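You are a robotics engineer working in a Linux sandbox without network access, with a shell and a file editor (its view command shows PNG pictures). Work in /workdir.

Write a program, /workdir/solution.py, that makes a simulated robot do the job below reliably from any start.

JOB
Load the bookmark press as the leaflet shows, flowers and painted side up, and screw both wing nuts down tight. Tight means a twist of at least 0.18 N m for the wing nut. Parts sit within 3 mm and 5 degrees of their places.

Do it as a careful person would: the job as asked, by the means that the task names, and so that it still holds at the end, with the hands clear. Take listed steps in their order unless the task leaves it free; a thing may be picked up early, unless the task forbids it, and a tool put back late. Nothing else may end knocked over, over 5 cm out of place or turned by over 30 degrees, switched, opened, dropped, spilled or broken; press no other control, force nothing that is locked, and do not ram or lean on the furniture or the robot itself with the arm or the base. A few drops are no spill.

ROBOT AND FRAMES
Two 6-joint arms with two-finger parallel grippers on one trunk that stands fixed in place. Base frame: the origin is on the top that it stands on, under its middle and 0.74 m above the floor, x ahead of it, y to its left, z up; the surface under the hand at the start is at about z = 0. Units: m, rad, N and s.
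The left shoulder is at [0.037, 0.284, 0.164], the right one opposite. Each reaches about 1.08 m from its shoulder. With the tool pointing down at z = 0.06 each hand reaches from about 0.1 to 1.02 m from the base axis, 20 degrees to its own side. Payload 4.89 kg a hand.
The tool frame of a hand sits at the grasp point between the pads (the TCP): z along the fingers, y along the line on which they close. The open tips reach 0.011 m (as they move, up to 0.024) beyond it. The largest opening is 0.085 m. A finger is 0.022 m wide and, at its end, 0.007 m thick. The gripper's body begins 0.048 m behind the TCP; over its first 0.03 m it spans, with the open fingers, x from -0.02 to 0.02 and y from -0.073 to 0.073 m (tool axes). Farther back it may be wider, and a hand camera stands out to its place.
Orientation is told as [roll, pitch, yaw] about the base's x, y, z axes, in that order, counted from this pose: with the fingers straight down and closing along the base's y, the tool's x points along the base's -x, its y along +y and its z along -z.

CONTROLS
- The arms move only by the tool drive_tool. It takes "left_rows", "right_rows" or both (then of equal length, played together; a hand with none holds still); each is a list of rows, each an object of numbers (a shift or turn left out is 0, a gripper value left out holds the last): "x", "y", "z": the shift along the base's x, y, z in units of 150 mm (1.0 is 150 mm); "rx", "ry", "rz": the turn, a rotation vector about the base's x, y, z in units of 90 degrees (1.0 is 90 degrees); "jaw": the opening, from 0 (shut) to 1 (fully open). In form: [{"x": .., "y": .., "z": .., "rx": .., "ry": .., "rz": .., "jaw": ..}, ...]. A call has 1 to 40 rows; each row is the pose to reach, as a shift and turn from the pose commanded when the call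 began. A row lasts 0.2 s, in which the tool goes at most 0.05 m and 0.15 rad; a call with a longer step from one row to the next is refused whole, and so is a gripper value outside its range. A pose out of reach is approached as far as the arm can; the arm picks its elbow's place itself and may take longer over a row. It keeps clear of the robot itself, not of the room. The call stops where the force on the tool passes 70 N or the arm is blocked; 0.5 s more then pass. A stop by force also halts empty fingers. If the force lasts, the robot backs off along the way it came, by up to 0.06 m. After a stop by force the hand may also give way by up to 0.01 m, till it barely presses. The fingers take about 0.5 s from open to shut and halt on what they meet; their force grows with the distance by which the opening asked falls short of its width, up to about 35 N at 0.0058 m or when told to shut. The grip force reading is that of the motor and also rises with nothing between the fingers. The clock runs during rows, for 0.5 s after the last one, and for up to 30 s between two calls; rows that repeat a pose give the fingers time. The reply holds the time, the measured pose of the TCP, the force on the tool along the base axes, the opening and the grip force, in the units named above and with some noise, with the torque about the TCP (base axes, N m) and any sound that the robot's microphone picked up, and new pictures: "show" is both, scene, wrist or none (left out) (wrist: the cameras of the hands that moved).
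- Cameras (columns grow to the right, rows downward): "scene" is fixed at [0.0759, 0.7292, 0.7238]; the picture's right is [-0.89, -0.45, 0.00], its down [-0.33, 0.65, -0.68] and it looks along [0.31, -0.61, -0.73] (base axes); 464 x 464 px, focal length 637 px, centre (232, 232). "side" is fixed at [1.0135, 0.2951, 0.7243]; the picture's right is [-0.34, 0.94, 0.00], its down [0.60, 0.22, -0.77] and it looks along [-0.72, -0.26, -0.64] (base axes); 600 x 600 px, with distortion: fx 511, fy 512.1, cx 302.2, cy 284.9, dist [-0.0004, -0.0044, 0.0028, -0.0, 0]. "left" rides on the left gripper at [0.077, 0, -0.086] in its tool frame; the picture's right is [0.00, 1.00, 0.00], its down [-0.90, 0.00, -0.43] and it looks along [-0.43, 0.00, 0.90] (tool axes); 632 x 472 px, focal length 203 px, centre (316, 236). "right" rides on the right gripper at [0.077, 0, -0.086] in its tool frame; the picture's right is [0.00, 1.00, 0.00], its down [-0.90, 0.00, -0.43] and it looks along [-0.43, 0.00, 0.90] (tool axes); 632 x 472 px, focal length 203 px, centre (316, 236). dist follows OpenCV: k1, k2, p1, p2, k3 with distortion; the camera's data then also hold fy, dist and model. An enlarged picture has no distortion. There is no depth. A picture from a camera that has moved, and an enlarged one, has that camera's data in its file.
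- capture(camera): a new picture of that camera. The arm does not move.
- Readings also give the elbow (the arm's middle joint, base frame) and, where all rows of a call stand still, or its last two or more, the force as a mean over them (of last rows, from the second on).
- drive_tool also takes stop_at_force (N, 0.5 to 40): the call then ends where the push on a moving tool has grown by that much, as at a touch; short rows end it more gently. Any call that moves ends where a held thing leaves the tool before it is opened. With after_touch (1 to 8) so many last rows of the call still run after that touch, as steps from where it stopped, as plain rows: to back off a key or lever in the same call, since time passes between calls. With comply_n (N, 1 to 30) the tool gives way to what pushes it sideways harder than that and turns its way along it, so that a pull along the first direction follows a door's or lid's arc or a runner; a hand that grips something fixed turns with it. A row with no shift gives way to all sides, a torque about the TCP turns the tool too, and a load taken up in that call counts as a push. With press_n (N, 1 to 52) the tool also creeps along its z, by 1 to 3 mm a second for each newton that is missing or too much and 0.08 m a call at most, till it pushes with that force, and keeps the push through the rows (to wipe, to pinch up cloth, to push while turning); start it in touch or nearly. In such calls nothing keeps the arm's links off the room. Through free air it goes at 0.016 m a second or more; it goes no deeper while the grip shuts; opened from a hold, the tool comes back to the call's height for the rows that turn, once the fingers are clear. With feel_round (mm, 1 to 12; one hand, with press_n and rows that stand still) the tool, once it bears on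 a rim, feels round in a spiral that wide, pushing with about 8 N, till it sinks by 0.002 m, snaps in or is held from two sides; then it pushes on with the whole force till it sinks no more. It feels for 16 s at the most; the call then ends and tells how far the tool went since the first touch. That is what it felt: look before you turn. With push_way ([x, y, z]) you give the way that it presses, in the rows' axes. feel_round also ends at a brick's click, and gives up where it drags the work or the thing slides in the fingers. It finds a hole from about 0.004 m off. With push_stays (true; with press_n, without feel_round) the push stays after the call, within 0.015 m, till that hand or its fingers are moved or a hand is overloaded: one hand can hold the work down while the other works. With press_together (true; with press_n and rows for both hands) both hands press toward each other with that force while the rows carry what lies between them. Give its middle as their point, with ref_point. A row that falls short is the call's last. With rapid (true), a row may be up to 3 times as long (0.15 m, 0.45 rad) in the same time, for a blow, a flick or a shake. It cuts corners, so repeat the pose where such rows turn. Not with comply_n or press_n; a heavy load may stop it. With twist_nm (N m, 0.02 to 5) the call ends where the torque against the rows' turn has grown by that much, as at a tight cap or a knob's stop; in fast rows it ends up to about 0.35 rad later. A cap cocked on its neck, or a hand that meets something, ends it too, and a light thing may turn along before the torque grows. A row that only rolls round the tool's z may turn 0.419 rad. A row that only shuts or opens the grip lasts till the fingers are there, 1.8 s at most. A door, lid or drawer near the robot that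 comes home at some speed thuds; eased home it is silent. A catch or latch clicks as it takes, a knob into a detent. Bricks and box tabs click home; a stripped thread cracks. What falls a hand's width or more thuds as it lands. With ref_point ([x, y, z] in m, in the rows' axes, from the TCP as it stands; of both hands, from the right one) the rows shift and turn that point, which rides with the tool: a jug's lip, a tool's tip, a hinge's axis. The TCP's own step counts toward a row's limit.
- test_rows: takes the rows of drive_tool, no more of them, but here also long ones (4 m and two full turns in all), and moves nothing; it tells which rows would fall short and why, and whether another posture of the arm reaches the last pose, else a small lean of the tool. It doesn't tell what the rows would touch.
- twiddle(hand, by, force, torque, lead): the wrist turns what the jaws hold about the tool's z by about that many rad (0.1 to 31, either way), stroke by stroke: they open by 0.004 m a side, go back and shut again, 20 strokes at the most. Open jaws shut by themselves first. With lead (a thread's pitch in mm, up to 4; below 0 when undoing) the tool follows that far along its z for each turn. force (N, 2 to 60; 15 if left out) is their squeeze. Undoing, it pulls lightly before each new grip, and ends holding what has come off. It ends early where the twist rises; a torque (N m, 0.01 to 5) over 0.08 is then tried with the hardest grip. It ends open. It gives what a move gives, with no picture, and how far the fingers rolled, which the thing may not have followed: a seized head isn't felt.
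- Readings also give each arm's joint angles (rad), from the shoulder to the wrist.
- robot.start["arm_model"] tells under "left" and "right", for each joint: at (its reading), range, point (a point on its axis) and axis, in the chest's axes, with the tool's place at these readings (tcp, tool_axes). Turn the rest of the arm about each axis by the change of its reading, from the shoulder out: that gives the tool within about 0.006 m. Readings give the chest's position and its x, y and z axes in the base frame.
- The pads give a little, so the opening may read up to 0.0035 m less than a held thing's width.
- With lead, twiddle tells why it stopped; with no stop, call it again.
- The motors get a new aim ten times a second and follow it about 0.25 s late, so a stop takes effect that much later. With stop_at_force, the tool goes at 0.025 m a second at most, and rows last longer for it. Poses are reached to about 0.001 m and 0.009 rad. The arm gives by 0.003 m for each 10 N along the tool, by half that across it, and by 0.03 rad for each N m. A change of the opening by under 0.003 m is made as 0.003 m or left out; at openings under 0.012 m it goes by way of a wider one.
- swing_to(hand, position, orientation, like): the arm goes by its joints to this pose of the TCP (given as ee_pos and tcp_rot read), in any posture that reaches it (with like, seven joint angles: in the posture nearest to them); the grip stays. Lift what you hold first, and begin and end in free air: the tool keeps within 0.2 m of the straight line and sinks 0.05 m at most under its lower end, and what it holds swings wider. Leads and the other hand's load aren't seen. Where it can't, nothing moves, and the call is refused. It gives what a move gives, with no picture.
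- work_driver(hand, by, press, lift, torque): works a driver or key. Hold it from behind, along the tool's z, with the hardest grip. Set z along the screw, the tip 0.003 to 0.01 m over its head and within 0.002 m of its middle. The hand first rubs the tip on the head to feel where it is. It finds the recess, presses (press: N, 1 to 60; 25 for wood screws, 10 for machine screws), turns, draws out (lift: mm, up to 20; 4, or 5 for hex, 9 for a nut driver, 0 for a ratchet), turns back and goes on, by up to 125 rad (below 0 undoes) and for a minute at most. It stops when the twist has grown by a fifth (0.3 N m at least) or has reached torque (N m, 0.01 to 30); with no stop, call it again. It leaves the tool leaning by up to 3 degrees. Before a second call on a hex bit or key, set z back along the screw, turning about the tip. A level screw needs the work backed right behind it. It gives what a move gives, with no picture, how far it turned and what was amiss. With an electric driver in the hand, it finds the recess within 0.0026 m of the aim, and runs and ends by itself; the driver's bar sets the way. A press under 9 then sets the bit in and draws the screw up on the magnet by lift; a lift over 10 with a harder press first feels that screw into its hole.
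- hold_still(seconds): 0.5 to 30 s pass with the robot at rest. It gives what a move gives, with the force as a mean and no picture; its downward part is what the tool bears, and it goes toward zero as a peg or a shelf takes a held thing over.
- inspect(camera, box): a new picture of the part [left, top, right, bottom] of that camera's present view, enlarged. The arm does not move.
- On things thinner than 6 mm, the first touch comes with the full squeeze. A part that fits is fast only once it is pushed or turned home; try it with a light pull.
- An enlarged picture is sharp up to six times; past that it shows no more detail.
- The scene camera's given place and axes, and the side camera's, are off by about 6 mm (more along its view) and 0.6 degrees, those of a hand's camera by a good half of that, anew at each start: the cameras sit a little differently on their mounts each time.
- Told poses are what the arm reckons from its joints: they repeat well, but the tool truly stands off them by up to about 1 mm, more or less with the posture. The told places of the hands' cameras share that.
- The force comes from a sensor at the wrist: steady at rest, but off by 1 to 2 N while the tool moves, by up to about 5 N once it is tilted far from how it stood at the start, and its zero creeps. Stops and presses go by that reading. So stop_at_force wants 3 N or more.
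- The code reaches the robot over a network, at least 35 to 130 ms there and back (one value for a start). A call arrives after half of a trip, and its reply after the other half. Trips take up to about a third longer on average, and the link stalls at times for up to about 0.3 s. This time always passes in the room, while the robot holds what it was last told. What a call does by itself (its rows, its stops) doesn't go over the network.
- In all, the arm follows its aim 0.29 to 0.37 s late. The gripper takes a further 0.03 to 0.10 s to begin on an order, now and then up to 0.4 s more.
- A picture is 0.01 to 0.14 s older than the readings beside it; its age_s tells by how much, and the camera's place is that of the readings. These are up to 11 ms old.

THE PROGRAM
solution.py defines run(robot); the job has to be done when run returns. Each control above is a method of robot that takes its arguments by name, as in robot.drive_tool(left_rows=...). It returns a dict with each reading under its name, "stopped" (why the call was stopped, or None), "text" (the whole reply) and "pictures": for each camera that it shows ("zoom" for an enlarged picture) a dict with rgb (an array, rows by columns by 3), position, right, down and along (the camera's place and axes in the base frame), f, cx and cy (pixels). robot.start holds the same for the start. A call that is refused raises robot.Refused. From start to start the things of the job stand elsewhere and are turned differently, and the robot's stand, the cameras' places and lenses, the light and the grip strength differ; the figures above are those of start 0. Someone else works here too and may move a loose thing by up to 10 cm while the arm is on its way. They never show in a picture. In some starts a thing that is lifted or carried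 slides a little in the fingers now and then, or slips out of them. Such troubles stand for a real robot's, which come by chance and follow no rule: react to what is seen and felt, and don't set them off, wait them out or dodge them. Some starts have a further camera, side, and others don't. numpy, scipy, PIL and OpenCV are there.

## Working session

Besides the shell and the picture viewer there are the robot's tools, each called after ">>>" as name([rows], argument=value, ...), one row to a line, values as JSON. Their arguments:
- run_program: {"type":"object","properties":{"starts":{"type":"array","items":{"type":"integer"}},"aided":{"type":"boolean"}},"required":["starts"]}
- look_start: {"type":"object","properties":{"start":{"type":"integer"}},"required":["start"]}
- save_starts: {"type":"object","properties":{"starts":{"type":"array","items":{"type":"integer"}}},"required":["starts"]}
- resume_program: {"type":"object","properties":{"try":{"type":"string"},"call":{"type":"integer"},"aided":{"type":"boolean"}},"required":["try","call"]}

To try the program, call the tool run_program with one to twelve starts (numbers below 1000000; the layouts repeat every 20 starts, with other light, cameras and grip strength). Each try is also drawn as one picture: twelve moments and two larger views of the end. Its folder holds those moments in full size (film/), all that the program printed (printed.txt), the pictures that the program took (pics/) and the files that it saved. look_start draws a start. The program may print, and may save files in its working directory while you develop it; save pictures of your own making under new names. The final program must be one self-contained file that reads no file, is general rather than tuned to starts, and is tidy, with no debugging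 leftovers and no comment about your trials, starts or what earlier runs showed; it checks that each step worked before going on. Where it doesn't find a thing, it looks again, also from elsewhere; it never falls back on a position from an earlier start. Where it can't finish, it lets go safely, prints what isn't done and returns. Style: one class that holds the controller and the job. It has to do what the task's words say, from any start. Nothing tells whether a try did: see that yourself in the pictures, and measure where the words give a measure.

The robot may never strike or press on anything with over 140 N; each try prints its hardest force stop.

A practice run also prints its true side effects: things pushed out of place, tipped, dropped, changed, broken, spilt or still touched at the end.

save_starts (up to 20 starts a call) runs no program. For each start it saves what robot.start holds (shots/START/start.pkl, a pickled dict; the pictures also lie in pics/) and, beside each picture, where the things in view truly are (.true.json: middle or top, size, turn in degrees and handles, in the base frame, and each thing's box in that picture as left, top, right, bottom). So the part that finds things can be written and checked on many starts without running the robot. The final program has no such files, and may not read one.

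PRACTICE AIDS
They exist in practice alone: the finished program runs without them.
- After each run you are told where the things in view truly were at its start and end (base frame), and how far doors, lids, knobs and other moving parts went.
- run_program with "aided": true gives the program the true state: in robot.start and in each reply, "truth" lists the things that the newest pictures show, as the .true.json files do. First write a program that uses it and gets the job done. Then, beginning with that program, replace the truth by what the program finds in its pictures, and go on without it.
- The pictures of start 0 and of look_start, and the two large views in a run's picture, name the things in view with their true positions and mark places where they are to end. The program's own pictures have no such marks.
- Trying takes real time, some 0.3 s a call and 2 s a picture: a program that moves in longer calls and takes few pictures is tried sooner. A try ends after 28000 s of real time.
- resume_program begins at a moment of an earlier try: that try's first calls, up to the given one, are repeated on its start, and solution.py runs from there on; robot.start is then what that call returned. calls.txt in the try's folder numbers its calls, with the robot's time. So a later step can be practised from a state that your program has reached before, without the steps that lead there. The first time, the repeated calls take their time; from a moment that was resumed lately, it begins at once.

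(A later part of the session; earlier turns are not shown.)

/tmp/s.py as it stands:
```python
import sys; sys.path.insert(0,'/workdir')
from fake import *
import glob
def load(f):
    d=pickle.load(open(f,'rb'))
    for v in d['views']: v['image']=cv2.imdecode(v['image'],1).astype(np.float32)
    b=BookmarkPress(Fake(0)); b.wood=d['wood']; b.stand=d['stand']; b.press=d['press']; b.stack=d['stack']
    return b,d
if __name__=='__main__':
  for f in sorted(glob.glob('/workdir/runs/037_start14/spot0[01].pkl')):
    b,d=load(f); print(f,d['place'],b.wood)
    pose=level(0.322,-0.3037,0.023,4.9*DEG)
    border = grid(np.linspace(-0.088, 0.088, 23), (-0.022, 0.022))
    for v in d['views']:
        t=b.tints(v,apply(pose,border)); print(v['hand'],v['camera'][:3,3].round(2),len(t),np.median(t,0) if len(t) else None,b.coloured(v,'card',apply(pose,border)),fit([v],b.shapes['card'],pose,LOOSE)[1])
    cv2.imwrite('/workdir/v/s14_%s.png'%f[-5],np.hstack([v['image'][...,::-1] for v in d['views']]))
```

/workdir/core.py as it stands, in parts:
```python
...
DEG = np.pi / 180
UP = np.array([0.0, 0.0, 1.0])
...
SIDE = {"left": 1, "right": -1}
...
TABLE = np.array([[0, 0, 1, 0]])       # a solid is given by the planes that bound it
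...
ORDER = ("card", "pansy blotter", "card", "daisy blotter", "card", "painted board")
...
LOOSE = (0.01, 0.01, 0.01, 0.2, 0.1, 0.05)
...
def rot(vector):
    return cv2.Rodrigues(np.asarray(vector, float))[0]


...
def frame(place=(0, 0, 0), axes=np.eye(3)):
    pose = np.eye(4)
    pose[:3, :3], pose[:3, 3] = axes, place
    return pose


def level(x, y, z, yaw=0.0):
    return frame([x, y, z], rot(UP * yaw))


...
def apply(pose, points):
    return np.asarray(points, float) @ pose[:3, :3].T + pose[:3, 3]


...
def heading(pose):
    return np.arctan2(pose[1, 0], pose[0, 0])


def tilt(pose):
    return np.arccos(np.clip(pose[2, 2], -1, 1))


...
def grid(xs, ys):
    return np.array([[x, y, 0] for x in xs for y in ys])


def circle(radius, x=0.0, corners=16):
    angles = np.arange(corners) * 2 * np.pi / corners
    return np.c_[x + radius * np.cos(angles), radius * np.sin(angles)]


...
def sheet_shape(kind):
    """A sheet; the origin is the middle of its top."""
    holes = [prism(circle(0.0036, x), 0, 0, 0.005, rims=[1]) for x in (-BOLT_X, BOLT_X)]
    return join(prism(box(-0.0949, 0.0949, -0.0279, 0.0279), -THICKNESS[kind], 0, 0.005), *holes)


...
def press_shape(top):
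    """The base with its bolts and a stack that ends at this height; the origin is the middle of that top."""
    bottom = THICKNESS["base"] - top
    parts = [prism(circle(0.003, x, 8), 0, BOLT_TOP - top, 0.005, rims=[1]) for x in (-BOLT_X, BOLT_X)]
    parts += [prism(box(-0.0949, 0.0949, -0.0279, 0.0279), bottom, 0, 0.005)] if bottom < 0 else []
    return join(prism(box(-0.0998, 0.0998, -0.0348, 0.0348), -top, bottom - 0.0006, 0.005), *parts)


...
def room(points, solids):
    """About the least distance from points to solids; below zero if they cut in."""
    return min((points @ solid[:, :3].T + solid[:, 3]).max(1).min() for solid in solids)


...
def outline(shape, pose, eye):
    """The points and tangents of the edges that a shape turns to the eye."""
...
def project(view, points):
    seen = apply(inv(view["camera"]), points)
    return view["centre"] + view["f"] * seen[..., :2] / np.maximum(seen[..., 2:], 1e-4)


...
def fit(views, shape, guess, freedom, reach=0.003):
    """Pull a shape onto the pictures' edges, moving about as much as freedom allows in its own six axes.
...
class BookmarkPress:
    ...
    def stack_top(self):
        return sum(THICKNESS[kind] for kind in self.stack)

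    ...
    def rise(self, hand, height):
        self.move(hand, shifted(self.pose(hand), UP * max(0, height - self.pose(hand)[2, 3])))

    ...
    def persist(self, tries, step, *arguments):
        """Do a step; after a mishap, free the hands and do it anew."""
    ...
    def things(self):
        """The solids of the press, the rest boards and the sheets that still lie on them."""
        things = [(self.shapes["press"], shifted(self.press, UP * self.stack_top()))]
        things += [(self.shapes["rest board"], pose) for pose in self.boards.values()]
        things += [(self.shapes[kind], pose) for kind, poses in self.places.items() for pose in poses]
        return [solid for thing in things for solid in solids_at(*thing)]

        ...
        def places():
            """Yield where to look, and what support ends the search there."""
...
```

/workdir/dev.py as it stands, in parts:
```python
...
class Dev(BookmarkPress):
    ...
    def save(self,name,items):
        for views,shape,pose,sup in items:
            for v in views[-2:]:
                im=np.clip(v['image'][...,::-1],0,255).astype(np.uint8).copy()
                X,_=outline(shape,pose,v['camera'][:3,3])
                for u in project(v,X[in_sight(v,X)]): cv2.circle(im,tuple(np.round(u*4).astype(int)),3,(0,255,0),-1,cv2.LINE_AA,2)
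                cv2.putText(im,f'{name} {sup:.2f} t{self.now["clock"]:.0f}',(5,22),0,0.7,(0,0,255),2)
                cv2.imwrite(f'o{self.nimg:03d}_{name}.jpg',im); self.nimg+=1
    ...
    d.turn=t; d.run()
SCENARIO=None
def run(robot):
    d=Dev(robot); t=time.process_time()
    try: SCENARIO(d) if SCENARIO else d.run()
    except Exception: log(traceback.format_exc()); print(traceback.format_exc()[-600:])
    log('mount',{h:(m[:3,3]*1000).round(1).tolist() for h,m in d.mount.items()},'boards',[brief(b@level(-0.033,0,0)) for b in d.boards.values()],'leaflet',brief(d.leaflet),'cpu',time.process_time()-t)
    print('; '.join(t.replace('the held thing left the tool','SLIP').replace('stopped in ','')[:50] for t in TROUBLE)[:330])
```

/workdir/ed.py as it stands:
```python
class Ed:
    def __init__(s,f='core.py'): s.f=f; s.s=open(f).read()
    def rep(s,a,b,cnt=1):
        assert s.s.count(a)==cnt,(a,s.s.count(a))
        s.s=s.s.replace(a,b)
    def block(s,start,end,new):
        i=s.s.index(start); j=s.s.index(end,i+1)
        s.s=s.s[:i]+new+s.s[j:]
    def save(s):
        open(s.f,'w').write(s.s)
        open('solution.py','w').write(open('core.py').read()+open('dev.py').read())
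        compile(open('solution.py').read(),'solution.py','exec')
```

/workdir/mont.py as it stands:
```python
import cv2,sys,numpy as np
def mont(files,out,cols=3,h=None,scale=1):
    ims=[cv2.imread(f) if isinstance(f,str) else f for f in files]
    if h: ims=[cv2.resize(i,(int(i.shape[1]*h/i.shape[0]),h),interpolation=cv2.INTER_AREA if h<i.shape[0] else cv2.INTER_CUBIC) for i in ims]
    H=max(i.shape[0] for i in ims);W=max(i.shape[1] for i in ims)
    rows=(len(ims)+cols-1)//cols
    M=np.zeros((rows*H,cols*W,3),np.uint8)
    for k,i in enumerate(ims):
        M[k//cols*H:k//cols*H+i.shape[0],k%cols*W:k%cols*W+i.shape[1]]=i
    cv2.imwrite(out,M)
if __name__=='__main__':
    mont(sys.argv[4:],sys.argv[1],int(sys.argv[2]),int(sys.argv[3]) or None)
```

View /workdir/tl.png

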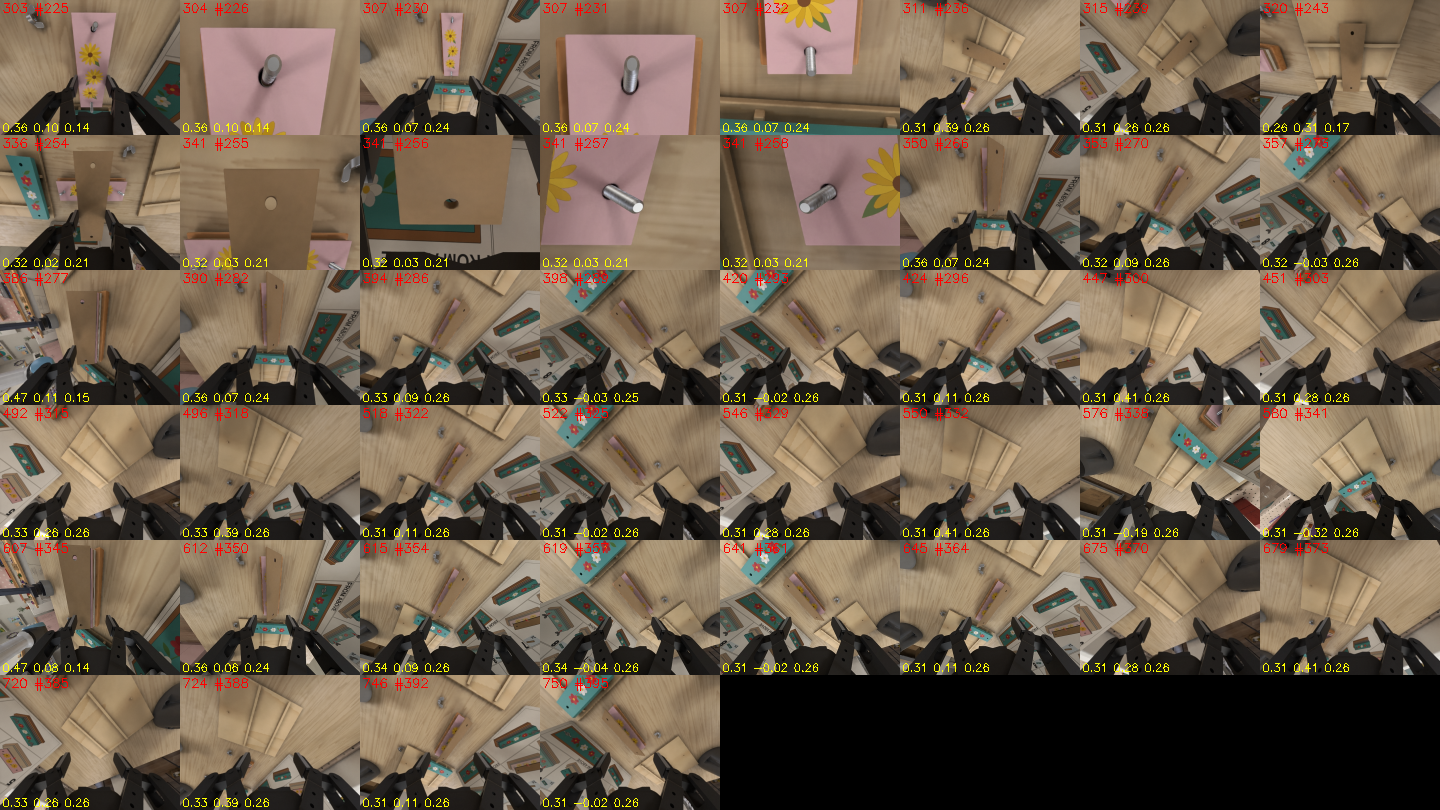

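```bash
cd /workdir && sed -n 256,290p runs/054_start612/calls.txt | tr '\n' ';'; sed -n 726,767p core.py; sed -n 319,406p core.py; cat > e1.py <<'EOF'
from ed import Ed
e=Ed('dev.py')
e.rep('''SCENARIO=None
''','''KEEP='mount wood leaflet stand middle press places boards'.split()
def stock(d):
    for hand in SIDE: d.rise(hand,0.34)
    d.persist(3,d.take_stock)
    pickle.dump({k:getattr(d,k) for k in KEEP},open('stock.pkl','wb'))
SCENARIO=stock
''')
e.save()
EOF
python3 e1.py
```

```text
256 340.8 s inspect;257 340.9 s inspect;258 341.0 s inspect;259 341.1 s test_rows;260 344.5 s drive_tool;261 345.8 s drive_tool;262 346.9 s drive_tool;263 348.1 s drive_tool;264 348.1 s test_rows;265 349.7 s drive_tool;266 349.7 s capture;267 351.1 s drive_tool;268 351.1 s test_rows;269 353.0 s drive_tool;270 353.1 s capture;271 353.2 s test_rows;272 357.1 s drive_tool;273 357.2 s capture;274 378.2 s test_rows;275 379.6 s drive_tool;276 385.5 s drive_tool;277 385.6 s capture;278 386.7 s drive_tool;279 387.8 s drive_tool;280 387.9 s test_rows;281 390.2 s drive_tool;282 390.3 s capture;283 391.6 s drive_tool;284 391.7 s test_rows;285 393.6 s drive_tool;286 393.7 s capture;287 393.8 s test_rows;288 397.7 s drive_tool;289 397.8 s capture;290 418.2 s drive_tool;            views.append(self.look(hand))
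        return views

    def tints(self, view, points):
        """The colours at those of the points that are in sight."""
        seen = points[in_sight(view, points)]
        if not len(seen):
            return np.zeros((0, 2))
        return chroma(sample(view["image"], project(view, seen)[None])[0]) - self.wood.get(view["hand"], 0)

    def coloured(self, view, kind, points):
        tints, tolerance = self.tints(view, points), 0.035 + 0.12 * norm(TINT[kind]) + 0.06 * (kind == "base")
        return len(tints) > len(points) / 4 and norm(np.median(tints, 0) - TINT[kind]) < tolerance

    def find_slabs(self, views, kind, guesses, radius, freedom):
        """(pose, support) of the sheets of this kind, or the press, near the guessed poses; the clearest first."""
        shape, face, found = self.shapes[kind], self.stack[-1] if kind == "press" else kind, []
        border = grid(np.linspace(-0.088, 0.088, 23), (-0.022, 0.022))
        for view in views:
            matches = (pose for pose in search(view, shape, guesses, radius, 0.002)
                       if self.coloured(view, face, apply(pose, border)))
            for match in itertools.islice(matches, 6):
                result = fit([view], shape, match, freedom, 0.004)
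                found.append(fit(views, shape, result[0], freedom, 0.004) if views[1:] and result[1] > 0.35 else result)
        return distinct([(pose, support) for pose, support in found if support > (0.4 if kind == "press" else 0.46)])

    def any_way_round(self, views, kind, middle, radius, freedom, slope=0.0, bank=0.0):
        lean = frame(axes=rot([0, slope, 0]) @ rot([bank, 0, 0]))
        guesses = [level(*middle, yaw * DEG) @ lean for yaw in range(-87, 91, 3)]
        return self.find_slabs(views, kind, guesses, radius, freedom)

    def may_lie(self, sheet):
        """Whether a sheet at this pose would be clear of the table and of the leaflet with its pictures of sheets."""
        return room(apply(sheet, grid((-0.088, 0, 0.088), (-0.021, 0.021))), [TABLE, *self.stand]) > 0

    def look_twice(self, place):
        """Yield two views of a place, from either side of it."""
        hand = self.choose(self.hands_for(place)[0])
        self.grip(hand, 0.085)
        y = np.clip(place[1], -0.4, 0.4)
        x = np.clip(place[0], np.interp(abs(y), (0.15, 0.3), (0.29, 0.35)), self.leaflet[0, 3] - 0.06)
        for yaw in sorted((-55 * DEG, 55 * DEG), key=lambda yaw: abs(yaw - lean_and_yaw(self.pose(hand))[1])):

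def search(view, shape, guesses, radius, cell):
    """Slide guessed poses, all at one place, over the picture; yield the best matches first."""
    middle, eye = guesses[0][:3, 3], view["camera"][:3, 3]
    span, rim = int(radius / cell), int(1.15 * norm(shape["edges"][:, 0], axis=1).max() / cell) + 8
    image, valid, _ = top_view(view, middle, (span + rim) * cell, cell)
    image = np.log(cv2.GaussianBlur(image, (0, 0), 0.7) + 12)
    dx, dy = (cv2.Sobel(image, cv2.CV_32F, *order, scale=1 / 8) for order in ((1, 0), (0, 1)))
    slope = [norm(dx * float(np.cos(a)) + dy * float(np.sin(a)), axis=2) for a in np.arange(8) * np.pi / 8]
    contrast = [(slope[k] - slope[k - 4]) / (slope[k] + slope[k - 4] + 0.04) for k in range(8)]
    contrast = [np.where(valid, cv2.dilate(c, np.ones((2, 2))), np.float32(0.1)) for c in contrast]

    def cells(points):
        return (eye + (points - eye) * (middle[2] - eye[2]) / (points[:, 2:] - eye[2]) - middle)[:, :2] / cell

    matches, size = [], 2 * span + 1
    for guess in guesses:
        points, tangents = outline(shape, guess, eye)
        along = cells(points + 1e-4 * tangents) - cells(points)
        ways = np.round(np.arctan2(along[:, 0], -along[:, 1]) * 8 / np.pi).astype(int) % 8
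        total = np.zeros((size, size), np.float32)
        for (i, j), way in zip(np.clip(np.round(cells(points) + 0.5).astype(int) + rim, 0, 2 * rim), ways):
            total += contrast[way][j:j + size, i:i + size]
        peaks = (total == cv2.dilate(total, np.ones((9, 9)))) & (total > max(0.2 * len(points), 0.5 * total.max()))
        matches += [(total[j, i] / len(points), shifted(guess, [(i - span) * cell, (j - span) * cell, 0]))
                    for j, i in zip(*np.nonzero(peaks))]
    given = []
    for _, pose in sorted(matches, key=lambda match: -match[0])[:400]:
        if all(norm(pose[:3, 3] - old[:3, 3]) > 6 * cell or np.sum(pose[:3, :3] * old[:3, :3]) < 2.9 for old in given):
            given.append(pose)
            yield pose


def edge_offsets(view, points, tangents, reach):
    """For each edge point: how far off the picture's edge lies, its strength, in which direction, within what reach."""
    pixels = project(view, points)
    along = project(view, points + 1e-4 * tangents) - pixels
    along /= norm(along, axis=1, keepdims=True) + 1e-12
    across = along[:, ::-1] * [-1, 1]
    way = np.stack([np.sum((project(view, points + 1e-4 * axis) - pixels) * across, 1) for axis in np.eye(3)], 1) / 1e-4
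    scale = norm(way, axis=1) + 1e-9
    limit = np.maximum(reach * scale, 1.2)[:, None]
    steps = np.arange(-np.ceil(limit.max()) - 1.5, np.ceil(limit.max()) + 1.6, 0.5)
    profile = sum(sample(view["image"], (pixels + k * along)[:, None] + steps[:, None] * across[:, None])
                  for k in (-1, 0, 1)) / 3
    slope, steps = norm(profile[:, 2:] - profile[:, :-2], axis=2), steps[2:-2]
    before, here, after = slope[:, :-2], slope[:, 1:-1], slope[:, 2:]
    strength = here / (here + 0.025 * (profile.mean((1, 2))[:, None] + 40))
    strength *= (here >= before) & (here > after) & (np.abs(steps) <= limit)
    best = np.arange(len(points)), (strength ** 2 * np.exp(-(steps / limit) ** 2)).argmax(1)
    fraction = 0.25 * (after - before)[best] / ((2 * here - before - after)[best] + 1e-9)
    offset = steps[best[1]] + np.clip(fraction, -0.25, 0.25)
    return offset / scale, strength[best], way / scale[:, None], limit[:, 0] / scale


def fit(views, shape, guess, freedom, reach=0.003):
    """Pull a shape onto the pictures' edges, moving about as much as freedom allows in its own six axes.

    Returns the pose and how well the edges bear it out, from 0 to 1.
    """
    pose, prior = guess, np.kron(np.eye(2), guess[:3, :3].T) / np.array(freedom)[:, None]
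    for reach in np.geomspace(reach, 0.0004, 7):
        rows = [prior]
        wanted = [prior @ np.r_[guess[:3, 3] - pose[:3, 3], unrot(guess[:3, :3] @ pose[:3, :3].T)]]
        support, share = [], 0
        for view in views:
            points, tangents = outline(shape, pose, view["camera"][:3, 3])
            seen = in_sight(view, points)
            if seen.sum() < 8:
                continue
            offset, strength, way, limit = edge_offsets(view, points[seen], tangents[seen], reach)
            weight = strength / np.hypot(limit, 3 * offset)
            rows.append(np.c_[way, np.cross(points[seen] - pose[:3, 3], way)] * weight[:, None])
            wanted.append(offset * weight)
            support.append(strength * np.exp(-(1.5 * offset / limit) ** 2))
            share = max(share, seen.mean())
        if not support:
            return guess, 0.0
        change = np.linalg.lstsq(np.vstack(rows), np.concatenate(wanted), rcond=None)[0]
        pose = frame(pose[:3, 3] + change[:3], rot(change[3:]) @ pose[:3, :3])
    return pose, np.concatenate(support).mean() * min(1, share / 0.4)


def distinct(sheets):
    """Of (pose, support) pairs, the best one for each sheet."""
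    kept = []
    for pose, support in sorted(sheets, key=lambda sheet: -sheet[1]):
        if all(np.any(np.abs(apply(inv(old), pose[:3, 3]))[:2] > (0.15, 0.04)) for old, _ in kept):
```

>>> run_program(starts=[612], aided=true)

```text
start 612: the program ran to its end; ended at 63 s after 50 calls; force stops 0; side effects: none; picture: runs/055_start612/film.png
truly, at the start (base frame, m): bookmark press base middle [0.363, 0.03, 0.031], turned -86.0 degrees; corrugated card middle [0.347, 0.245, 0.021], turned 12.0 degrees; pansy blotter middle [0.388, -0.319, 0.022], turned 0.0 degrees; corrugated card middle [0.388, -0.235, 0.021], turned 0.0 degrees; daisy blotter middle [0.312, 0.409, 0.022], turned 12.0 degrees; corrugated card middle [0.329, 0.327, 0.021], turned 12.0 degrees; painted press board middle [0.388, -0.151, 0.025], turned 0.0 degrees; wing nut middle [0.256, 0.118, 0.007], turned 113.0 degrees; wing nut middle [0.194, -0.157, 0.007], turned 83.0 degrees; bookmark press leaflet middle [0.609, 0.078, 0.133], turned -89.0 degrees; card rest board middle [0.297, 0.32, 0.01], turned -78.0 degrees; bud vase middle [0.85, 0.0, 0.067], turned 0.0 degrees; blotter rest board middle [0.355, -0.235, 0.01], turned -90.0 degrees; brush washer cord middle [0.863, 0.195, 0.009]; pencil sharpener crank middle [0.937, -0.21, 0.119], turned to -0.0 degrees (shut 0.0, open 360.0)
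truly, at the end (base frame, m): bookmark press base middle [0.363, 0.03, 0.031], turned -86.0 degrees; corrugated card middle [0.347, 0.245, 0.021], turned 12.0 degrees; pansy blotter middle [0.388, -0.319, 0.022], turned 0.0 degrees; corrugated card middle [0.388, -0.235, 0.021], turned 0.0 degrees; daisy blotter middle [0.312, 0.409, 0.022], turned 12.0 degrees; corrugated card middle [0.329, 0.327, 0.021], turned 12.0 degrees; painted press board middle [0.388, -0.151, 0.025], turned 0.0 degrees; wing nut middle [0.256, 0.118, 0.007], turned 113.0 degrees; wing nut middle [0.194, -0.157, 0.007], turned 83.0 degrees; blotter rest board middle [0.355, -0.235, 0.01], turned -90.0 degrees; bookmark press leaflet middle [0.609, 0.078, 0.133], turned -89.0 degrees
truly, parts that move: pencil sharpener crank turns from 0 (shut) to 360 (open) degrees: -0 at the start, -0 to -0 on the way, -0 at the end
```

```bash
cd /workdir && ls runs/055_start612/*.pkl && cat > e1.py <<'EOF'
from ed import Ed
import base64
b=base64.b64encode(open('runs/055_start612/stock.pkl','rb').read()).decode()
e=Ed('dev.py')
e.rep('''SCENARIO=stock
''','''STOCK612=%r
def redo612(d):
    import base64
    d.__dict__.update(pickle.loads(base64.b64decode(STOCK612)))
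    d.stack=['base',*ORDER[:4]]; d.shapes['press']=press_shape(d.stack_top())
    d.free_rails=d.places['card']+d.places['pansy blotter']+d.places['daisy blotter']
    for k in ORDER[:4]: d.places[k]=[]
    d.last_place=d.press[:3,3]+0.1*UP
    d.persist(NTRY,d.lay,'card'); print('DONE')
NTRY=3
SCENARIO=redo612
''' % b)
e.save()
EOF
python3 e1.py; grep -n "def __init__" -A8 core.py | head -12; grep -n "start\[" core.py
```

```text
runs/055_start612/stock.pkl
414:    def __init__(self, robot):
415-        self.robot, self.now = robot, robot.start
416-        self.arms = robot.start["arm_model"]
417-        self.shapes = {kind: sheet_shape(kind) for kind in ORDER}
418-        self.shapes.update({"press": press_shape(THICKNESS["base"]), "rest board": rest_board_shape()})
419-        self.nut = nut_shape()
420-        self.mount = {hand: inv(self.pose(hand)) @ told_pose(robot.start["pictures"][hand]) for hand in SIDE}
421-        self.wood = {}            # the table's colour in each camera
422-        self.leaflet = None       # the middle of its foot
122:    turn, shift = wrap(goal_yaw - yaw), goal[:3, 3] - start[:3, 3]
125:    return [frame(start[:3, 3] + shift * t, rot(lean + (goal_lean - lean) * t) @ rot(UP * (yaw + turn * t)) @ DOWN)
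416:        self.arms = robot.start["arm_model"]
420:        self.mount = {hand: inv(self.pose(hand)) @ told_pose(robot.start["pictures"][hand]) for hand in SIDE}
528:            turn = unrot(pose[:3, :3] @ start[:3, :3].T)
530:            move = np.r_[(pose[:3, 3] - start[:3, 3]) / 0.15, last / (np.pi / 2)]
```

>>> save_starts(starts=[612])

```text
shots/612: start.pkl, pics/000_scene.true.json, pics/000_right.true.json, pics/000_left.true.json, pics/000_side.true.json
```

```bash
cd /workdir && cat > e1.py <<'EOF'
from ed import Ed
import pickle
am=pickle.load(open('shots/612/start.pkl','rb'))['arm_model']
e=Ed('dev.py')
e.rep('''def run(robot):
    d=Dev(robot)''','''ARM612=%r
def run(robot):
    if not (robot.start.get('pictures') or {}).get('right'):
        robot.start.setdefault('arm_model',ARM612)
        robot.start['pictures']={h:robot.capture(camera=h)['pictures'][h] for h in SIDE}
    d=Dev(robot)''' % am)
e.save()
EOF
python3 e1.py; python3 -c "import ast;ast.parse(open('solution.py').read())"; grep -c "array(" dev.py
```

```text
0
```

>>> resume_program(try="054_start612", call=263, aided=true)

```text
start 612: the program ran to its end; ended at 598 s after 91 calls; force stops 0; side effects: none; picture: runs/057_start612/film.png
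truly, at the start (base frame, m): bookmark press base middle [0.363, 0.03, 0.031], turned -86.0 degrees; corrugated card middle [0.347, 0.245, 0.021], turned 12.0 degrees; pansy blotter middle [0.388, -0.319, 0.022], turned 0.0 degrees; corrugated card middle [0.388, -0.235, 0.021], turned 0.0 degrees; daisy blotter middle [0.312, 0.409, 0.022], turned 12.0 degrees; corrugated card middle [0.329, 0.327, 0.021], turned 12.0 degrees; painted press board middle [0.388, -0.151, 0.025], turned 0.0 degrees; wing nut middle [0.256, 0.118, 0.007], turned 113.0 degrees; wing nut middle [0.194, -0.157, 0.007], turned 83.0 degrees; bookmark press leaflet middle [0.609, 0.078, 0.133], turned -89.0 degrees; card rest board middle [0.297, 0.32, 0.01], turned -78.0 degrees; bud vase middle [0.85, 0.0, 0.067], turned 0.0 degrees; blotter rest board middle [0.355, -0.235, 0.01], turned -90.0 degrees; brush washer cord middle [0.863, 0.195, 0.009]; pencil sharpener crank middle [0.937, -0.21, 0.119], turned to -0.0 degrees (shut 0.0, open 360.0)
truly, at the end (base frame, m): bookmark press base middle [0.363, 0.03, 0.031], turned -86.0 degrees; corrugated card middle [0.362, 0.029, 0.031], turned -86.0 degrees; pansy blotter middle [0.363, 0.03, 0.026], turned -86.0 degrees; corrugated card middle [0.362, 0.03, 0.022], turned -86.0 degrees; daisy blotter middle [0.363, 0.029, 0.035], turned -86.0 degrees; corrugated card middle [0.37, 0.032, 0.06], turned -87.0 degrees; painted press board middle [0.388, -0.151, 0.025], turned 0.0 degrees; wing nut middle [0.256, 0.118, 0.007], turned 113.0 degrees; wing nut middle [0.194, -0.157, 0.007], turned 83.0 degrees; card rest board middle [0.297, 0.32, 0.01], turned -78.0 degrees; bookmark press leaflet middle [0.609, 0.078, 0.133], turned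 -89.0 degrees
truly, parts that move: pencil sharpener crank turns from 0 (shut) to 360 (open) degrees: -0 at the start, -0 to -0 on the way, -0 at the end
on.py", line 1107, in take_by_faces
    self.take_hold(hand, sheet, (0.0015, thickness + 0.003), [*rests, sheet])
    ~~~~~~~~~~~~~~^^^^^^^^^^^^^^^^^^^^^^^^^^^^^^^^^^^^^^^^^^^^^^^^^^^^^^^^^^^
  File "solution.py", line 1673, in _th
    try: return BookmarkPress.take_hold(self,hand,*a)
                ~~~~~~~~~~~~~~~~~~~~~~~^^^^^^^^^^^^^^
  File "solution.py", line 641, in take_hold
    self.check_grip(hand)
    ~~~~~~~~~~~~~~~^^^^^^
  File "solution.py", line 653, in check_grip
    raise RuntimeError(f"the {hand} hand does not hold its part")
RuntimeError: the left hand does not hold its part

382 take_sheet: the card is no longer where it was; 492 take_sheet: the card is no longer where it was; 594 take_by_faces: the left hand does not hold its
```

```bash
cd /workdir && cut -c1-190 runs/057_start612/log.txt | grep -v "^ *File\|^ *~\|^    [a-z].*(" | head -60; ls runs/057_start612/ | head -40; python3 mont.py m.png 3 360 runs/057_start612/o0*.jpg
```

```text
 348.1 lay card
       TRUTH bookmark press base (0.363, 0.03, 0.031) -86.0 0
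       TRUTH corrugated card (0.362, 0.029, 0.031) -86.0 0
       TRUTH pansy blotter (0.363, 0.03, 0.026) -86.0 0
       TRUTH corrugated card (0.362, 0.03, 0.022) -86.0 0
       TRUTH daisy blotter (0.363, 0.029, 0.035) -86.0 0
       TRUTH corrugated card (0.37, 0.032, 0.06) -87.0 46
       TRUTH painted press board (0.388, -0.151, 0.025) 0.0 0
       TRUTH wing nut (0.256, 0.118, 0.007) 113.0 90
       TRUTH wing nut (0.194, -0.157, 0.007) 83.0 90
       TRUTH blotter rest board (0.355, -0.235, 0.01) -90.0 0
       TRUTH card rest board (0.297, 0.32, 0.01) -78.0 0
     TINT seated card [(46, 0.083, 0.024, 0.0)]
   349.8 find_sheet card
     -> find_slabs card (([306.1 29.4 23.2 h-86.3 t6.6] 0.4716)) [0.47, 0.42, 0.41, 0.4] 
     -> find_slabs card (([378.6 36.8 26.4 h-86.3 t39.0] 0.4952)) [0.54, 0.51, 0.51, 0.5] 
     -> find_slabs card (([375.7 29.7 39.9 h-86.7 t41.9] 0.5082)) [0.58, 0.56, 0.56, 0.53] 
     TINT spot_sheet card [(46, 0.026, 0.026, 0.0), (46, 0.02, 0.024, 0.0)]
     spot [375.7 29.7 39.9 h-86.7 t41.9] 0.51
   -> find_sheet  [375.7 29.7 39.9 h-86.7 t41.9]  
   357.3 take_sheet card [375.7 29.7 39.9 h-86.7 t41.9]
   !!! 382.0 take_sheet the card is no longer where it was
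 384.3 lay card
     TINT seated card [(46, 0.104, 0.022, 0.0)]
   386.7 find_sheet card
     -> find_slabs card (([306.3 24.5 22.4 h-85.9 t1.2] 0.4848)) [0.49, 0.48, 0.33, 0.29] 
     -> find_slabs card (([524.2 -26.4 44.7 h89.5 t4.1] 0.4697)) [0.47, 0.46, 0.44, 0.37] 
     -> find_slabs card (([376.3 36.5 26.6 h-86.4 t38.1] 0.4708)) [0.49, 0.48, 0.47, 0.44] 
     -> find_slabs card (([374.2 34.7 39.6 h-86.5 t41.1] 0.4912)) [0.55, 0.52, 0.51, 0.49] 
     TINT spot_sheet card [(46, 0.019, 0.022, 0.0), (46, 0.02, 0.025, 0.0)]
     spot [374.2 34.7 39.6 h-86.5 t41.1] 0.39
     -> find_slabs card (([361.0 28.3 41.1 h-86.1 t11.5] 0.496)) [0.5, 0.48, 0.27, 0.25] 
     -> find_slabs card (([360.7 42.0 36.9 h92.2 t15.4] 0.4609)) [0.46, 0.45, 0.41, 0.41] 
     -> find_slabs card (([381.7 33.3 25.9 h-86.1 t39.5] 0.5049)) [0.56, 0.54, 0.53, 0.53] 
     TINT spot_sheet card [(46, 0.026, 0.026, 0.0), (46, 0.032, 0.028, 0.0)]
     spot [381.7 33.3 25.9 h-86.1 t39.5] 0.4
     spot None 0.0
     -> find_slabs card (([430.3 -232.9 23.7 h89.9 t67.8] 0.5294)) [0.53, 0.49] 
     spot None 0.0
   -> find_sheet  [381.7 33.3 25.9 h-86.1 t39.5]  
   469.7 take_sheet card [381.7 33.3 25.9 h-86.1 t39.5]
   !!! 491.6 take_sheet the card is no longer where it was
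 494.1 lay card
     TINT seated card [(46, 0.113, 0.015, 0.0)]
   500.9 find_sheet card
     -> find_slabs card (([307.3 16.2 20.8 h-85.8 t0.4] 0.5033)) [0.51, 0.5, 0.5, 0.49] 
     -> find_slabs card (([362.0 37.0 45.0 h-85.9 t4.3] 0.5205)) [0.52, 0.51, 0.5, 0.47] 
     -> find_slabs card (([362.6 28.8 39.7 h-85.9 t1.3] 0.4975)) [0.5, 0.48, 0.45, 0.45] 
     -> find_slabs card (([361.9 28.5 40.4 h-85.9 t11.4] 0.5008)) [0.5, 0.46, 0.42, 0.36] 
     -> find_slabs card (([376.3 35.7 24.1 h-86.2 t37.1] 0.4747)) [0.59, 0.53, 0.52, 0.52] 
     -> find_slabs card (([375.3 30.6 38.3 h-86.6 t37.9] 0.5126)) [0.61, 0.58, 0.57, 0.55] 
     -> find_slabs card (([361.9 35.2 27.8 h-85.7 t12.9] 0.4819)) [0.48, 0.48, 0.44, 0.43] 
     -> find_slabs card (([370.4 32.4 62.4 h-86.5 t39.8] 0.5278)) [0.55, 0.54, 0.53, 0.53] 
     TINT spot_sheet card [(46, 0.016, 0.014, 0.0), (46, 0.018, 0.017, 0.0)]
     spot [370.4 32.4 62.4 h-86.5 t39.8] 0.42
     -> find_slabs card (([363.8 26.5 26.1 h-86.0 t6.3] 0.5089)) [0.53, 0.51, 0.51, 0.49] 
     -> find_slabs card (([364.3 -6.4 41.6 h-86.0 t5.1] 0.5639)) [0.58, 0.56, 0.5, 0.5] 
     -> find_slabs card (([308.9 21.9 16.6 h-86.0 t10.0] 0.5226)) [0.52, 0.52, 0.38, 0.38] 
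     -> find_slabs card (([362.6 30.0 34.4 h-86.4 t5.7] 0.5248) ([307.3 31.2 30.3 h-86.7 t7.4] 0.4711)) [0.52, 0.47, 0.44, 0.43] 
     -> find_slabs card (([362.1 25.3 39.6 h-85.8 t13.3] 0.5361)) [0.54, 0.53, 0.51, 0.51] 
calls.txt
film
film.png
log.txt
o000_find_slabs.jpg
o001_find_slabs.jpg
o002_find_slabs.jpg
o003_find_slabs.jpg
o004_find_slabs.jpg
o005_find_slabs.jpg
o006_find_slabs.jpg
o007_find_slabs.jpg
o008_find_slabs.jpg
o009_find_slabs.jpg
o010_find_slabs.jpg
o011_find_slabs.jpg
o012_find_slabs.jpg
o013_find_slabs.jpg
o014_find_slabs.jpg
o015_find_slabs.jpg
o016_find_slabs.jpg
o017_find_slabs.jpg
o018_find_slabs.jpg
o019_find_slabs.jpg
o020_find_slabs.jpg
o021_find_slabs.jpg
o022_find_slabs.jpg
o023_find_slabs.jpg
o024_find_slabs.jpg
o025_find_slabs.jpg
o026_find_slabs.jpg
o027_find_slabs.jpg
o028_find_slabs.jpg
o029_find_slabs.jpg
o030_find_slabs.jpg
o031_find_slabs.jpg
o032_find_slabs.jpg
o033_find_slabs.jpg
o034_find_slabs.jpg
o035_find_slabs.jpg
```

View /workdir/m.png

```text
read_image /workdir/m.png failed: ret.returncode=1, ret.stderr=b'convert: the picture is 1446x5760 pixels; each side may be at most 4096\n'
```

```bash
cd /workdir && ls runs/057_start612/*.pkl; cat t10.py | head -50; cd runs/057_start612; python3 - <<'EOF'
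import sys; sys.path.insert(0,'/workdir')
import pickle,cv2,numpy as np
from core import *
from mont import mont
d=pickle.load(open('spot00.pkl','rb'))
T=level(0.370,0.032,0.060,-87*DEG)@frame(axes=rot([-46*DEG,0,0]))
T2=level(0.370,0.032,0.060,-87*DEG)@frame(axes=rot([46*DEG,0,0]))
T=T if T[0,2]>0 else T2
T=T@frame([0,0,0.002])
ims=[]
for v in d['views']:
    im=cv2.imdecode(v['image'],1); c=project(v,T[:3,3]).astype(int)
    k=4
    crop=cv2.resize(im[max(c[1]-90,0):c[1]+90,c[0]-90:c[0]+90,::-1],None,fx=k,fy=k,interpolation=cv2.INTER_CUBIC); o=crop.copy()
    for P,col in ((T,(0,255,0)),(d['found'],(0,0,255))):
        X,_=outline(sheet_shape('card'),P,v['camera'][:3,3])
        for u in project(v,X): cv2.circle(o,tuple(np.round((u-[c[0]-90,max(c[1]-90,0)]+.5)*k).astype(int)),1,col,-1)
    ims+=[crop,o]
mont(ims,'/workdir/m.png',2,560)
EOF
```

```text
runs/057_start612/spot00.pkl
runs/057_start612/spot01.pkl
runs/057_start612/spot02.pkl
runs/057_start612/spot03.pkl
runs/057_start612/spot04.pkl
runs/057_start612/spot05.pkl
runs/057_start612/spot06.pkl
runs/057_start612/spot07.pkl
import sys; sys.path.insert(0,'/tmp')
from s import *
import time
files=sys.argv[1:]
for f in files:
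    b,d=load(f); kind=d['kind']
    T=d['truth']
    b.shapes['press']=press_shape(b.stack_top())
    b.boards={}
    for t in T:
        if 'rest' in t['name'] or 'rack' in t['name']:
            b.boards['left' if t['centre'][1]>0 else 'right']=level(t['centre'][0],t['centre'][1],0,(t["yaw"]+90)*DEG)@level(0.033,0,0)
    b.places={}
    tt=[(t['name'][:14],np.round(np.array(t['centre'])*1000).astype(int).tolist(),t['yaw'],t['tilt']) for t in T if kind.split()[0] in t['name'] and norm(np.array(t['centre'][:2])-d['place'][:2])<0.2]
    t=time.time(); r,sup=b.spot_sheet(d["views"],kind,d["place"])
    def br(x): return None if x is None else ((x[:3,3]*1000).round().astype(int).tolist(),round(heading(x)/DEG),round(tilt(x)/DEG))
    print(f[5:],kind[:5],len(b.boards),'old',br(d['found']),'new',br(r),tt[:2],round(time.time()-t),flush=True)
```

View /workdir/m.png

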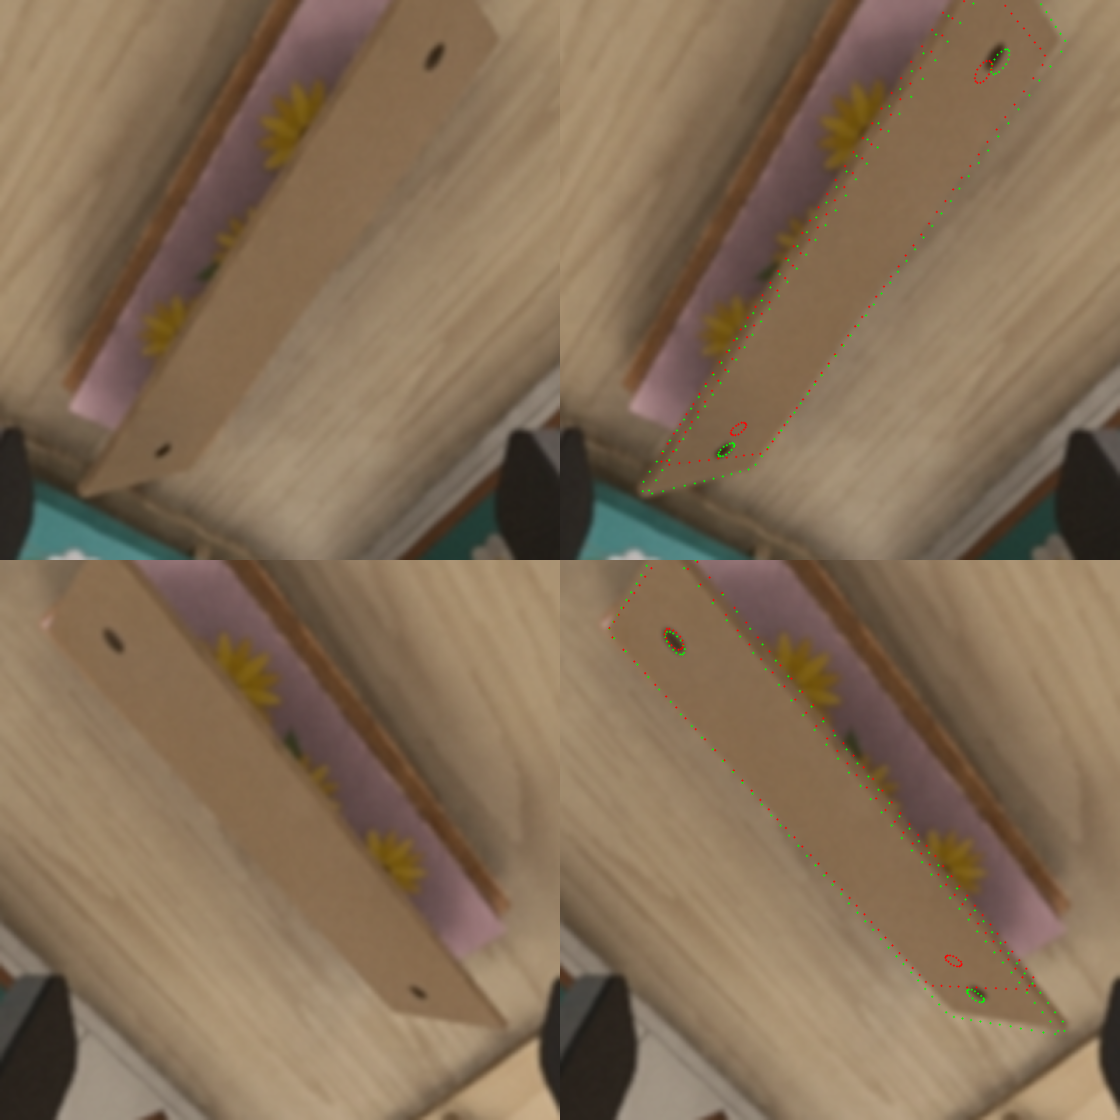

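```bash
cd /workdir && cut -c1-170 runs/057_start612/log.txt | grep -v "^ *File\|^ *~\|^    [a-z].*(" | sed -n 61,90p | grep -v TINT | cut -c1-150; cat /tmp/s.py; ls runs/*/spot*.pkl | wc -l; sed -n 143,200p core.py; sed -n 246,281p core.py
```

```text
     -> find_slabs card (([307.4 31.3 24.4 h-87.3 t10.8] 0.4826)) [0.48, 0.48, 0.43, 0.37] 
     -> find_slabs card (([361.2 43.5 37.6 h92.3 t14.7] 0.5045)) [0.5, 0.5, 0.48, 0.44] 
     -> find_slabs card (([382.3 33.7 25.2 h-85.9 t39.6] 0.5014)) [0.64, 0.59, 0.58, 0.56] 
     -> find_slabs card (([377.6 33.6 40.3 h-86.1 t42.3] 0.5416)) [0.6, 0.56, 0.54, 0.53] 
     -> find_slabs card (([361.3 27.8 40.2 h-85.8 t19.6] 0.54)) [0.54, 0.51, 0.39, 0.38] 
     -> find_slabs card (([307.6 23.4 26.3 h-84.8 t12.4] 0.515)) [0.53, 0.52, 0.49, 0.47] 
     -> find_slabs card (([375.9 32.5 61.5 h-86.1 t33.2] 0.4963)) [0.5, 0.42, 0.4, 0.38] 
     spot [377.6 33.6 40.3 h-86.1 t42.3] 0.35
     -> find_slabs card (([370.6 318.3 49.5 h-77.9 t72.0] 0.4867)) [0.49, 0.49] 
     spot [370.6 318.3 49.5 h-77.9 t72.0] 0.49
   -> find_sheet  [370.6 318.3 49.5 h-77.9 t72.0]  
   562.4 take_by_faces card [370.6 318.3 49.5 h-77.9 t72.0]
     . 592.5 {'stop_at_force': 3}  [0.3562, 0.3142, 0.0875] 1.787 F [0.5, 0.9, 0.1] Mz 0.01 w 0.0196 []
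     HOLD 0.0 16.9 1.9
   !!! 594.4 take_by_faces the left hand does not hold its part
Traceback (most recent call last):
RuntimeError: the left hand does not hold its part

mount {'left': [73.5, -4.1, -81.0], 'right': [77.3, -2.9, -89.1]} boards ['[296.8 319.4 -0.0 h11.9 t0.0]', '[354.6 -234.9 -0.0 h-0.1 t0.0]'] leaflet [
import sys; sys.path.insert(0,'/workdir')
from fake import *
import glob
def load(f):
    d=pickle.load(open(f,'rb'))
    for v in d['views']: v['image']=cv2.imdecode(v['image'],1).astype(np.float32)
    b=BookmarkPress(Fake(0)); b.wood=d['wood']; b.stand=d['stand']; b.press=d['press']; b.stack=d['stack']
    return b,d
if __name__=='__main__':
  for f in sorted(glob.glob('/workdir/runs/037_start14/spot0[01].pkl')):
    b,d=load(f); print(f,d['place'],b.wood)
    pose=level(0.322,-0.3037,0.023,4.9*DEG)
    border = grid(np.linspace(-0.088, 0.088, 23), (-0.022, 0.022))
    for v in d['views']:
        t=b.tints(v,apply(pose,border)); print(v['hand'],v['camera'][:3,3].round(2),len(t),np.median(t,0) if len(t) else None,b.coloured(v,'card',apply(pose,border)),fit([v],b.shapes['card'],pose,LOOSE)[1])
    cv2.imwrite('/workdir/v/s14_%s.png'%f[-5],np.hstack([v['image'][...,::-1] for v in d['views']]))
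195

def prism(polygon, low, high, spacing=None, place=np.eye(4), rims=(-1, 1)):
    """A convex prism as bounding planes and edge samples (point, tangent, both face normals, smoothness).

    With no height it is the rim of a hole; with no spacing it only hides things.
    """
    corner = np.c_[polygon, np.zeros(len(polygon))]
    side = np.roll(corner, -1, 0) - corner
    tangent = side / norm(side, axis=1, keepdims=True)
    normal = np.cross(tangent, UP)
    planes = np.r_[np.c_[normal, -np.sum(normal * corner, 1)], [[0, 0, 1, -high], [0, 0, -1, low]]] @ inv(place)

    def fractions(length):
        count = max(1, round(length / spacing))
        return (np.arange(count) + 0.5) / count

    samples = []
    for i in range(len(corner) if spacing else 0):
        for rim in rims:
            start, wall = corner[i] + UP * (high if rim > 0 else low), normal[i] if high > low else UP * rim
            samples += [[start + t * side[i], tangent[i], wall, UP * rim, 0 * UP] for t in fractions(norm(side[i]))]
        if high > low:
            smooth = UP * (normal[i - 1] @ normal[i] > 0.3)
            samples += [[corner[i] + UP * (low + t * (high - low)), UP, normal[i - 1], normal[i], smooth]
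                        for t in fractions(high - low)]
    edges = np.array(samples, float).reshape(-1, 5, 3)
    edges[:, :4] = edges[:, :4] @ place[:3, :3].T
    edges[:, 0] += place[:3, 3]
    return {"solids": [planes] if high > low else [], "edges": edges}


def join(*parts):
    return {"solids": [solid for part in parts for solid in part["solids"]],
            "edges": np.concatenate([part["edges"] for part in parts])}


def solids_at(shape, pose):
    return [solid @ inv(pose) for solid in shape["solids"]]


def sheet_shape(kind):
    """A sheet; the origin is the middle of its top."""
    holes = [prism(circle(0.0036, x), 0, 0, 0.005, rims=[1]) for x in (-BOLT_X, BOLT_X)]
    return join(prism(box(-0.0949, 0.0949, -0.0279, 0.0279), -THICKNESS[kind], 0, 0.005), *holes)


def turned_over(kind, sheet):
    """The pose of the same sheet with its other side counted as the top."""
    return sheet @ frame(-THICKNESS[kind] * UP, rot([np.pi, 0, 0]))


def press_shape(top):
    """The base with its bolts and a stack that ends at this height; the origin is the middle of that top."""
    bottom = THICKNESS["base"] - top
    parts = [prism(circle(0.003, x, 8), 0, BOLT_TOP - top, 0.005, rims=[1]) for x in (-BOLT_X, BOLT_X)]
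    parts += [prism(box(-0.0949, 0.0949, -0.0279, 0.0279), bottom, 0, 0.005)] if bottom < 0 else []
    return join(prism(box(-0.0998, 0.0998, -0.0348, 0.0348), -top, bottom - 0.0006, 0.005), *parts)

    return np.r_[gripper_shape(opening, 0.006)["edges"][:, 0] - 0.001 * UP, ends + finger_reach(opening) * UP]


def room(points, solids):
    """About the least distance from points to solids; below zero if they cut in."""
    return min((points @ solid[:, :3].T + solid[:, 3]).max(1).min() for solid in solids)


def lift_over(points, solids):
    """How far points have to rise to be above solids that stand on the table."""
    roofs = [solid[solid[:, 2] > -0.01] for solid in solids]
    return max((-(points @ roof[:, :3].T + roof[:, 3]) / np.maximum(roof[:, 2], 1e-6)).min(1).max() for roof in roofs)


def hidden(eye, points, solids):
    """Which points have a solid between them and the eye."""
    covered = np.zeros(len(points), bool)
    for solid in solids:
        a, b = points @ solid[:, :3].T + solid[:, 3] + 1e-4, solid[:, :3] @ eye + solid[:, 3] + 1e-4
        crossing = a / (a - b + 1e-15)
        enter = np.where((a > 0) & (b <= 0), crossing, 0).max(1)
        leave = np.where((a <= 0) & (b > 0), crossing, 1).min(1)
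        covered |= (enter < leave) & ~((a > 0) & (b > 0)).any(1)
    return covered


def outline(shape, pose, eye):
    """The points and tangents of the edges that a shape turns to the eye."""
    edges, eye = shape["edges"], apply(inv(pose), eye)
    one, other = (np.sum(edges[:, k] * (eye - edges[:, 0]), 1) > 0 for k in (2, 3))
    edges = edges[np.where(edges[:, 4, 2] > 0, one ^ other, one | other)]
    edges = edges[~hidden(eye, edges[:, 0], shape["solids"])]
    return apply(pose, edges[:, 0]), edges[:, 1] @ pose[:3, :3].T


# ---------------------------------------------------------------- pictures
```

```bash
cd /workdir && nproc; free -g | head -2; cat > t20.py <<'EOF'
import sys; sys.path.insert(0,'/tmp')
from s import *
import core
def setup(f):
    b,d=load(f); T=d['truth']
    b.shapes['press']=press_shape(b.stack_top()); b.boards={}; b.places={}
    for t in T:
        if 'rest board' in t['name'] and t['centre'][2]>0:
            b.boards['left' if t['centre'][1]>0 else 'right']=level(t['centre'][0],t['centre'][1],0,(t["yaw"]+90)*DEG)@level(0.033,0,0)
    return b,d
def br(x): return None if x is None else '%s h%d t%d'%((x[:3,3]*1000).round().astype(int).tolist(),round(heading(x)/DEG),round(tilt(x)/DEG))
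def detail(kind):
    s=sheet_shape(kind); return dict(s,edges=s['edges'][np.abs(s['edges'][:,1,0])<0.99])
if __name__=='__main__':
  T=level(0.370,0.032,0.060,-87*DEG)@frame(axes=rot([-46*DEG,0,0]))@frame([0,0,0.002])
  for f in sorted(glob.glob('runs/057_start612/spot0*.pkl')):
    b,d=setup(f)
    if norm(d['place'][:2]-T[:2,3])>0.1: continue
    for name,P in (('true',T),('found',d['found'])):
        p,s=fit(d['views'],b.shapes['card'],P,LOOSE,0.004)
        sd=fit(d['views'],detail('card'),p,(1e-5,)*6,0.001)[1]
        print(f[-10:],name,br(p),round(s,2),round(sd,2),round(1000*room(apply(p,grid(np.linspace(-.09,.09,13),np.linspace(-.026,.026,9))),[TABLE,*b.things()]),1))
EOF
python3 t20.py
```

```text
2
               total        used        free      shared  buff/cache   available
Mem:               3           0           3           0           0           3
spot00.pkl true [370, 32, 62] h-87 t46 0.63 0.76 2.7
spot00.pkl found [376, 30, 40] h-87 t42 0.51 0.23 -5.8
spot01.pkl true [370, 32, 62] h-87 t46 0.62 0.78 2.9
spot01.pkl found [374, 35, 40] h-86 t41 0.5 0.24 -7.3
spot02.pkl true [370, 32, 62] h-87 t46 0.66 0.77 3.2
spot02.pkl found [381, 33, 28] h-86 t40 0.52 0.26 -8.8
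spot05.pkl true [371, 32, 62] h-87 t46 0.66 0.82 3.0
spot05.pkl found [370, 32, 62] h-86 t40 0.52 0.66 2.5
spot06.pkl true [371, 32, 62] h-87 t46 0.69 0.84 3.1
spot06.pkl found [377, 33, 42] h-86 t43 0.54 0.28 -4.2
```

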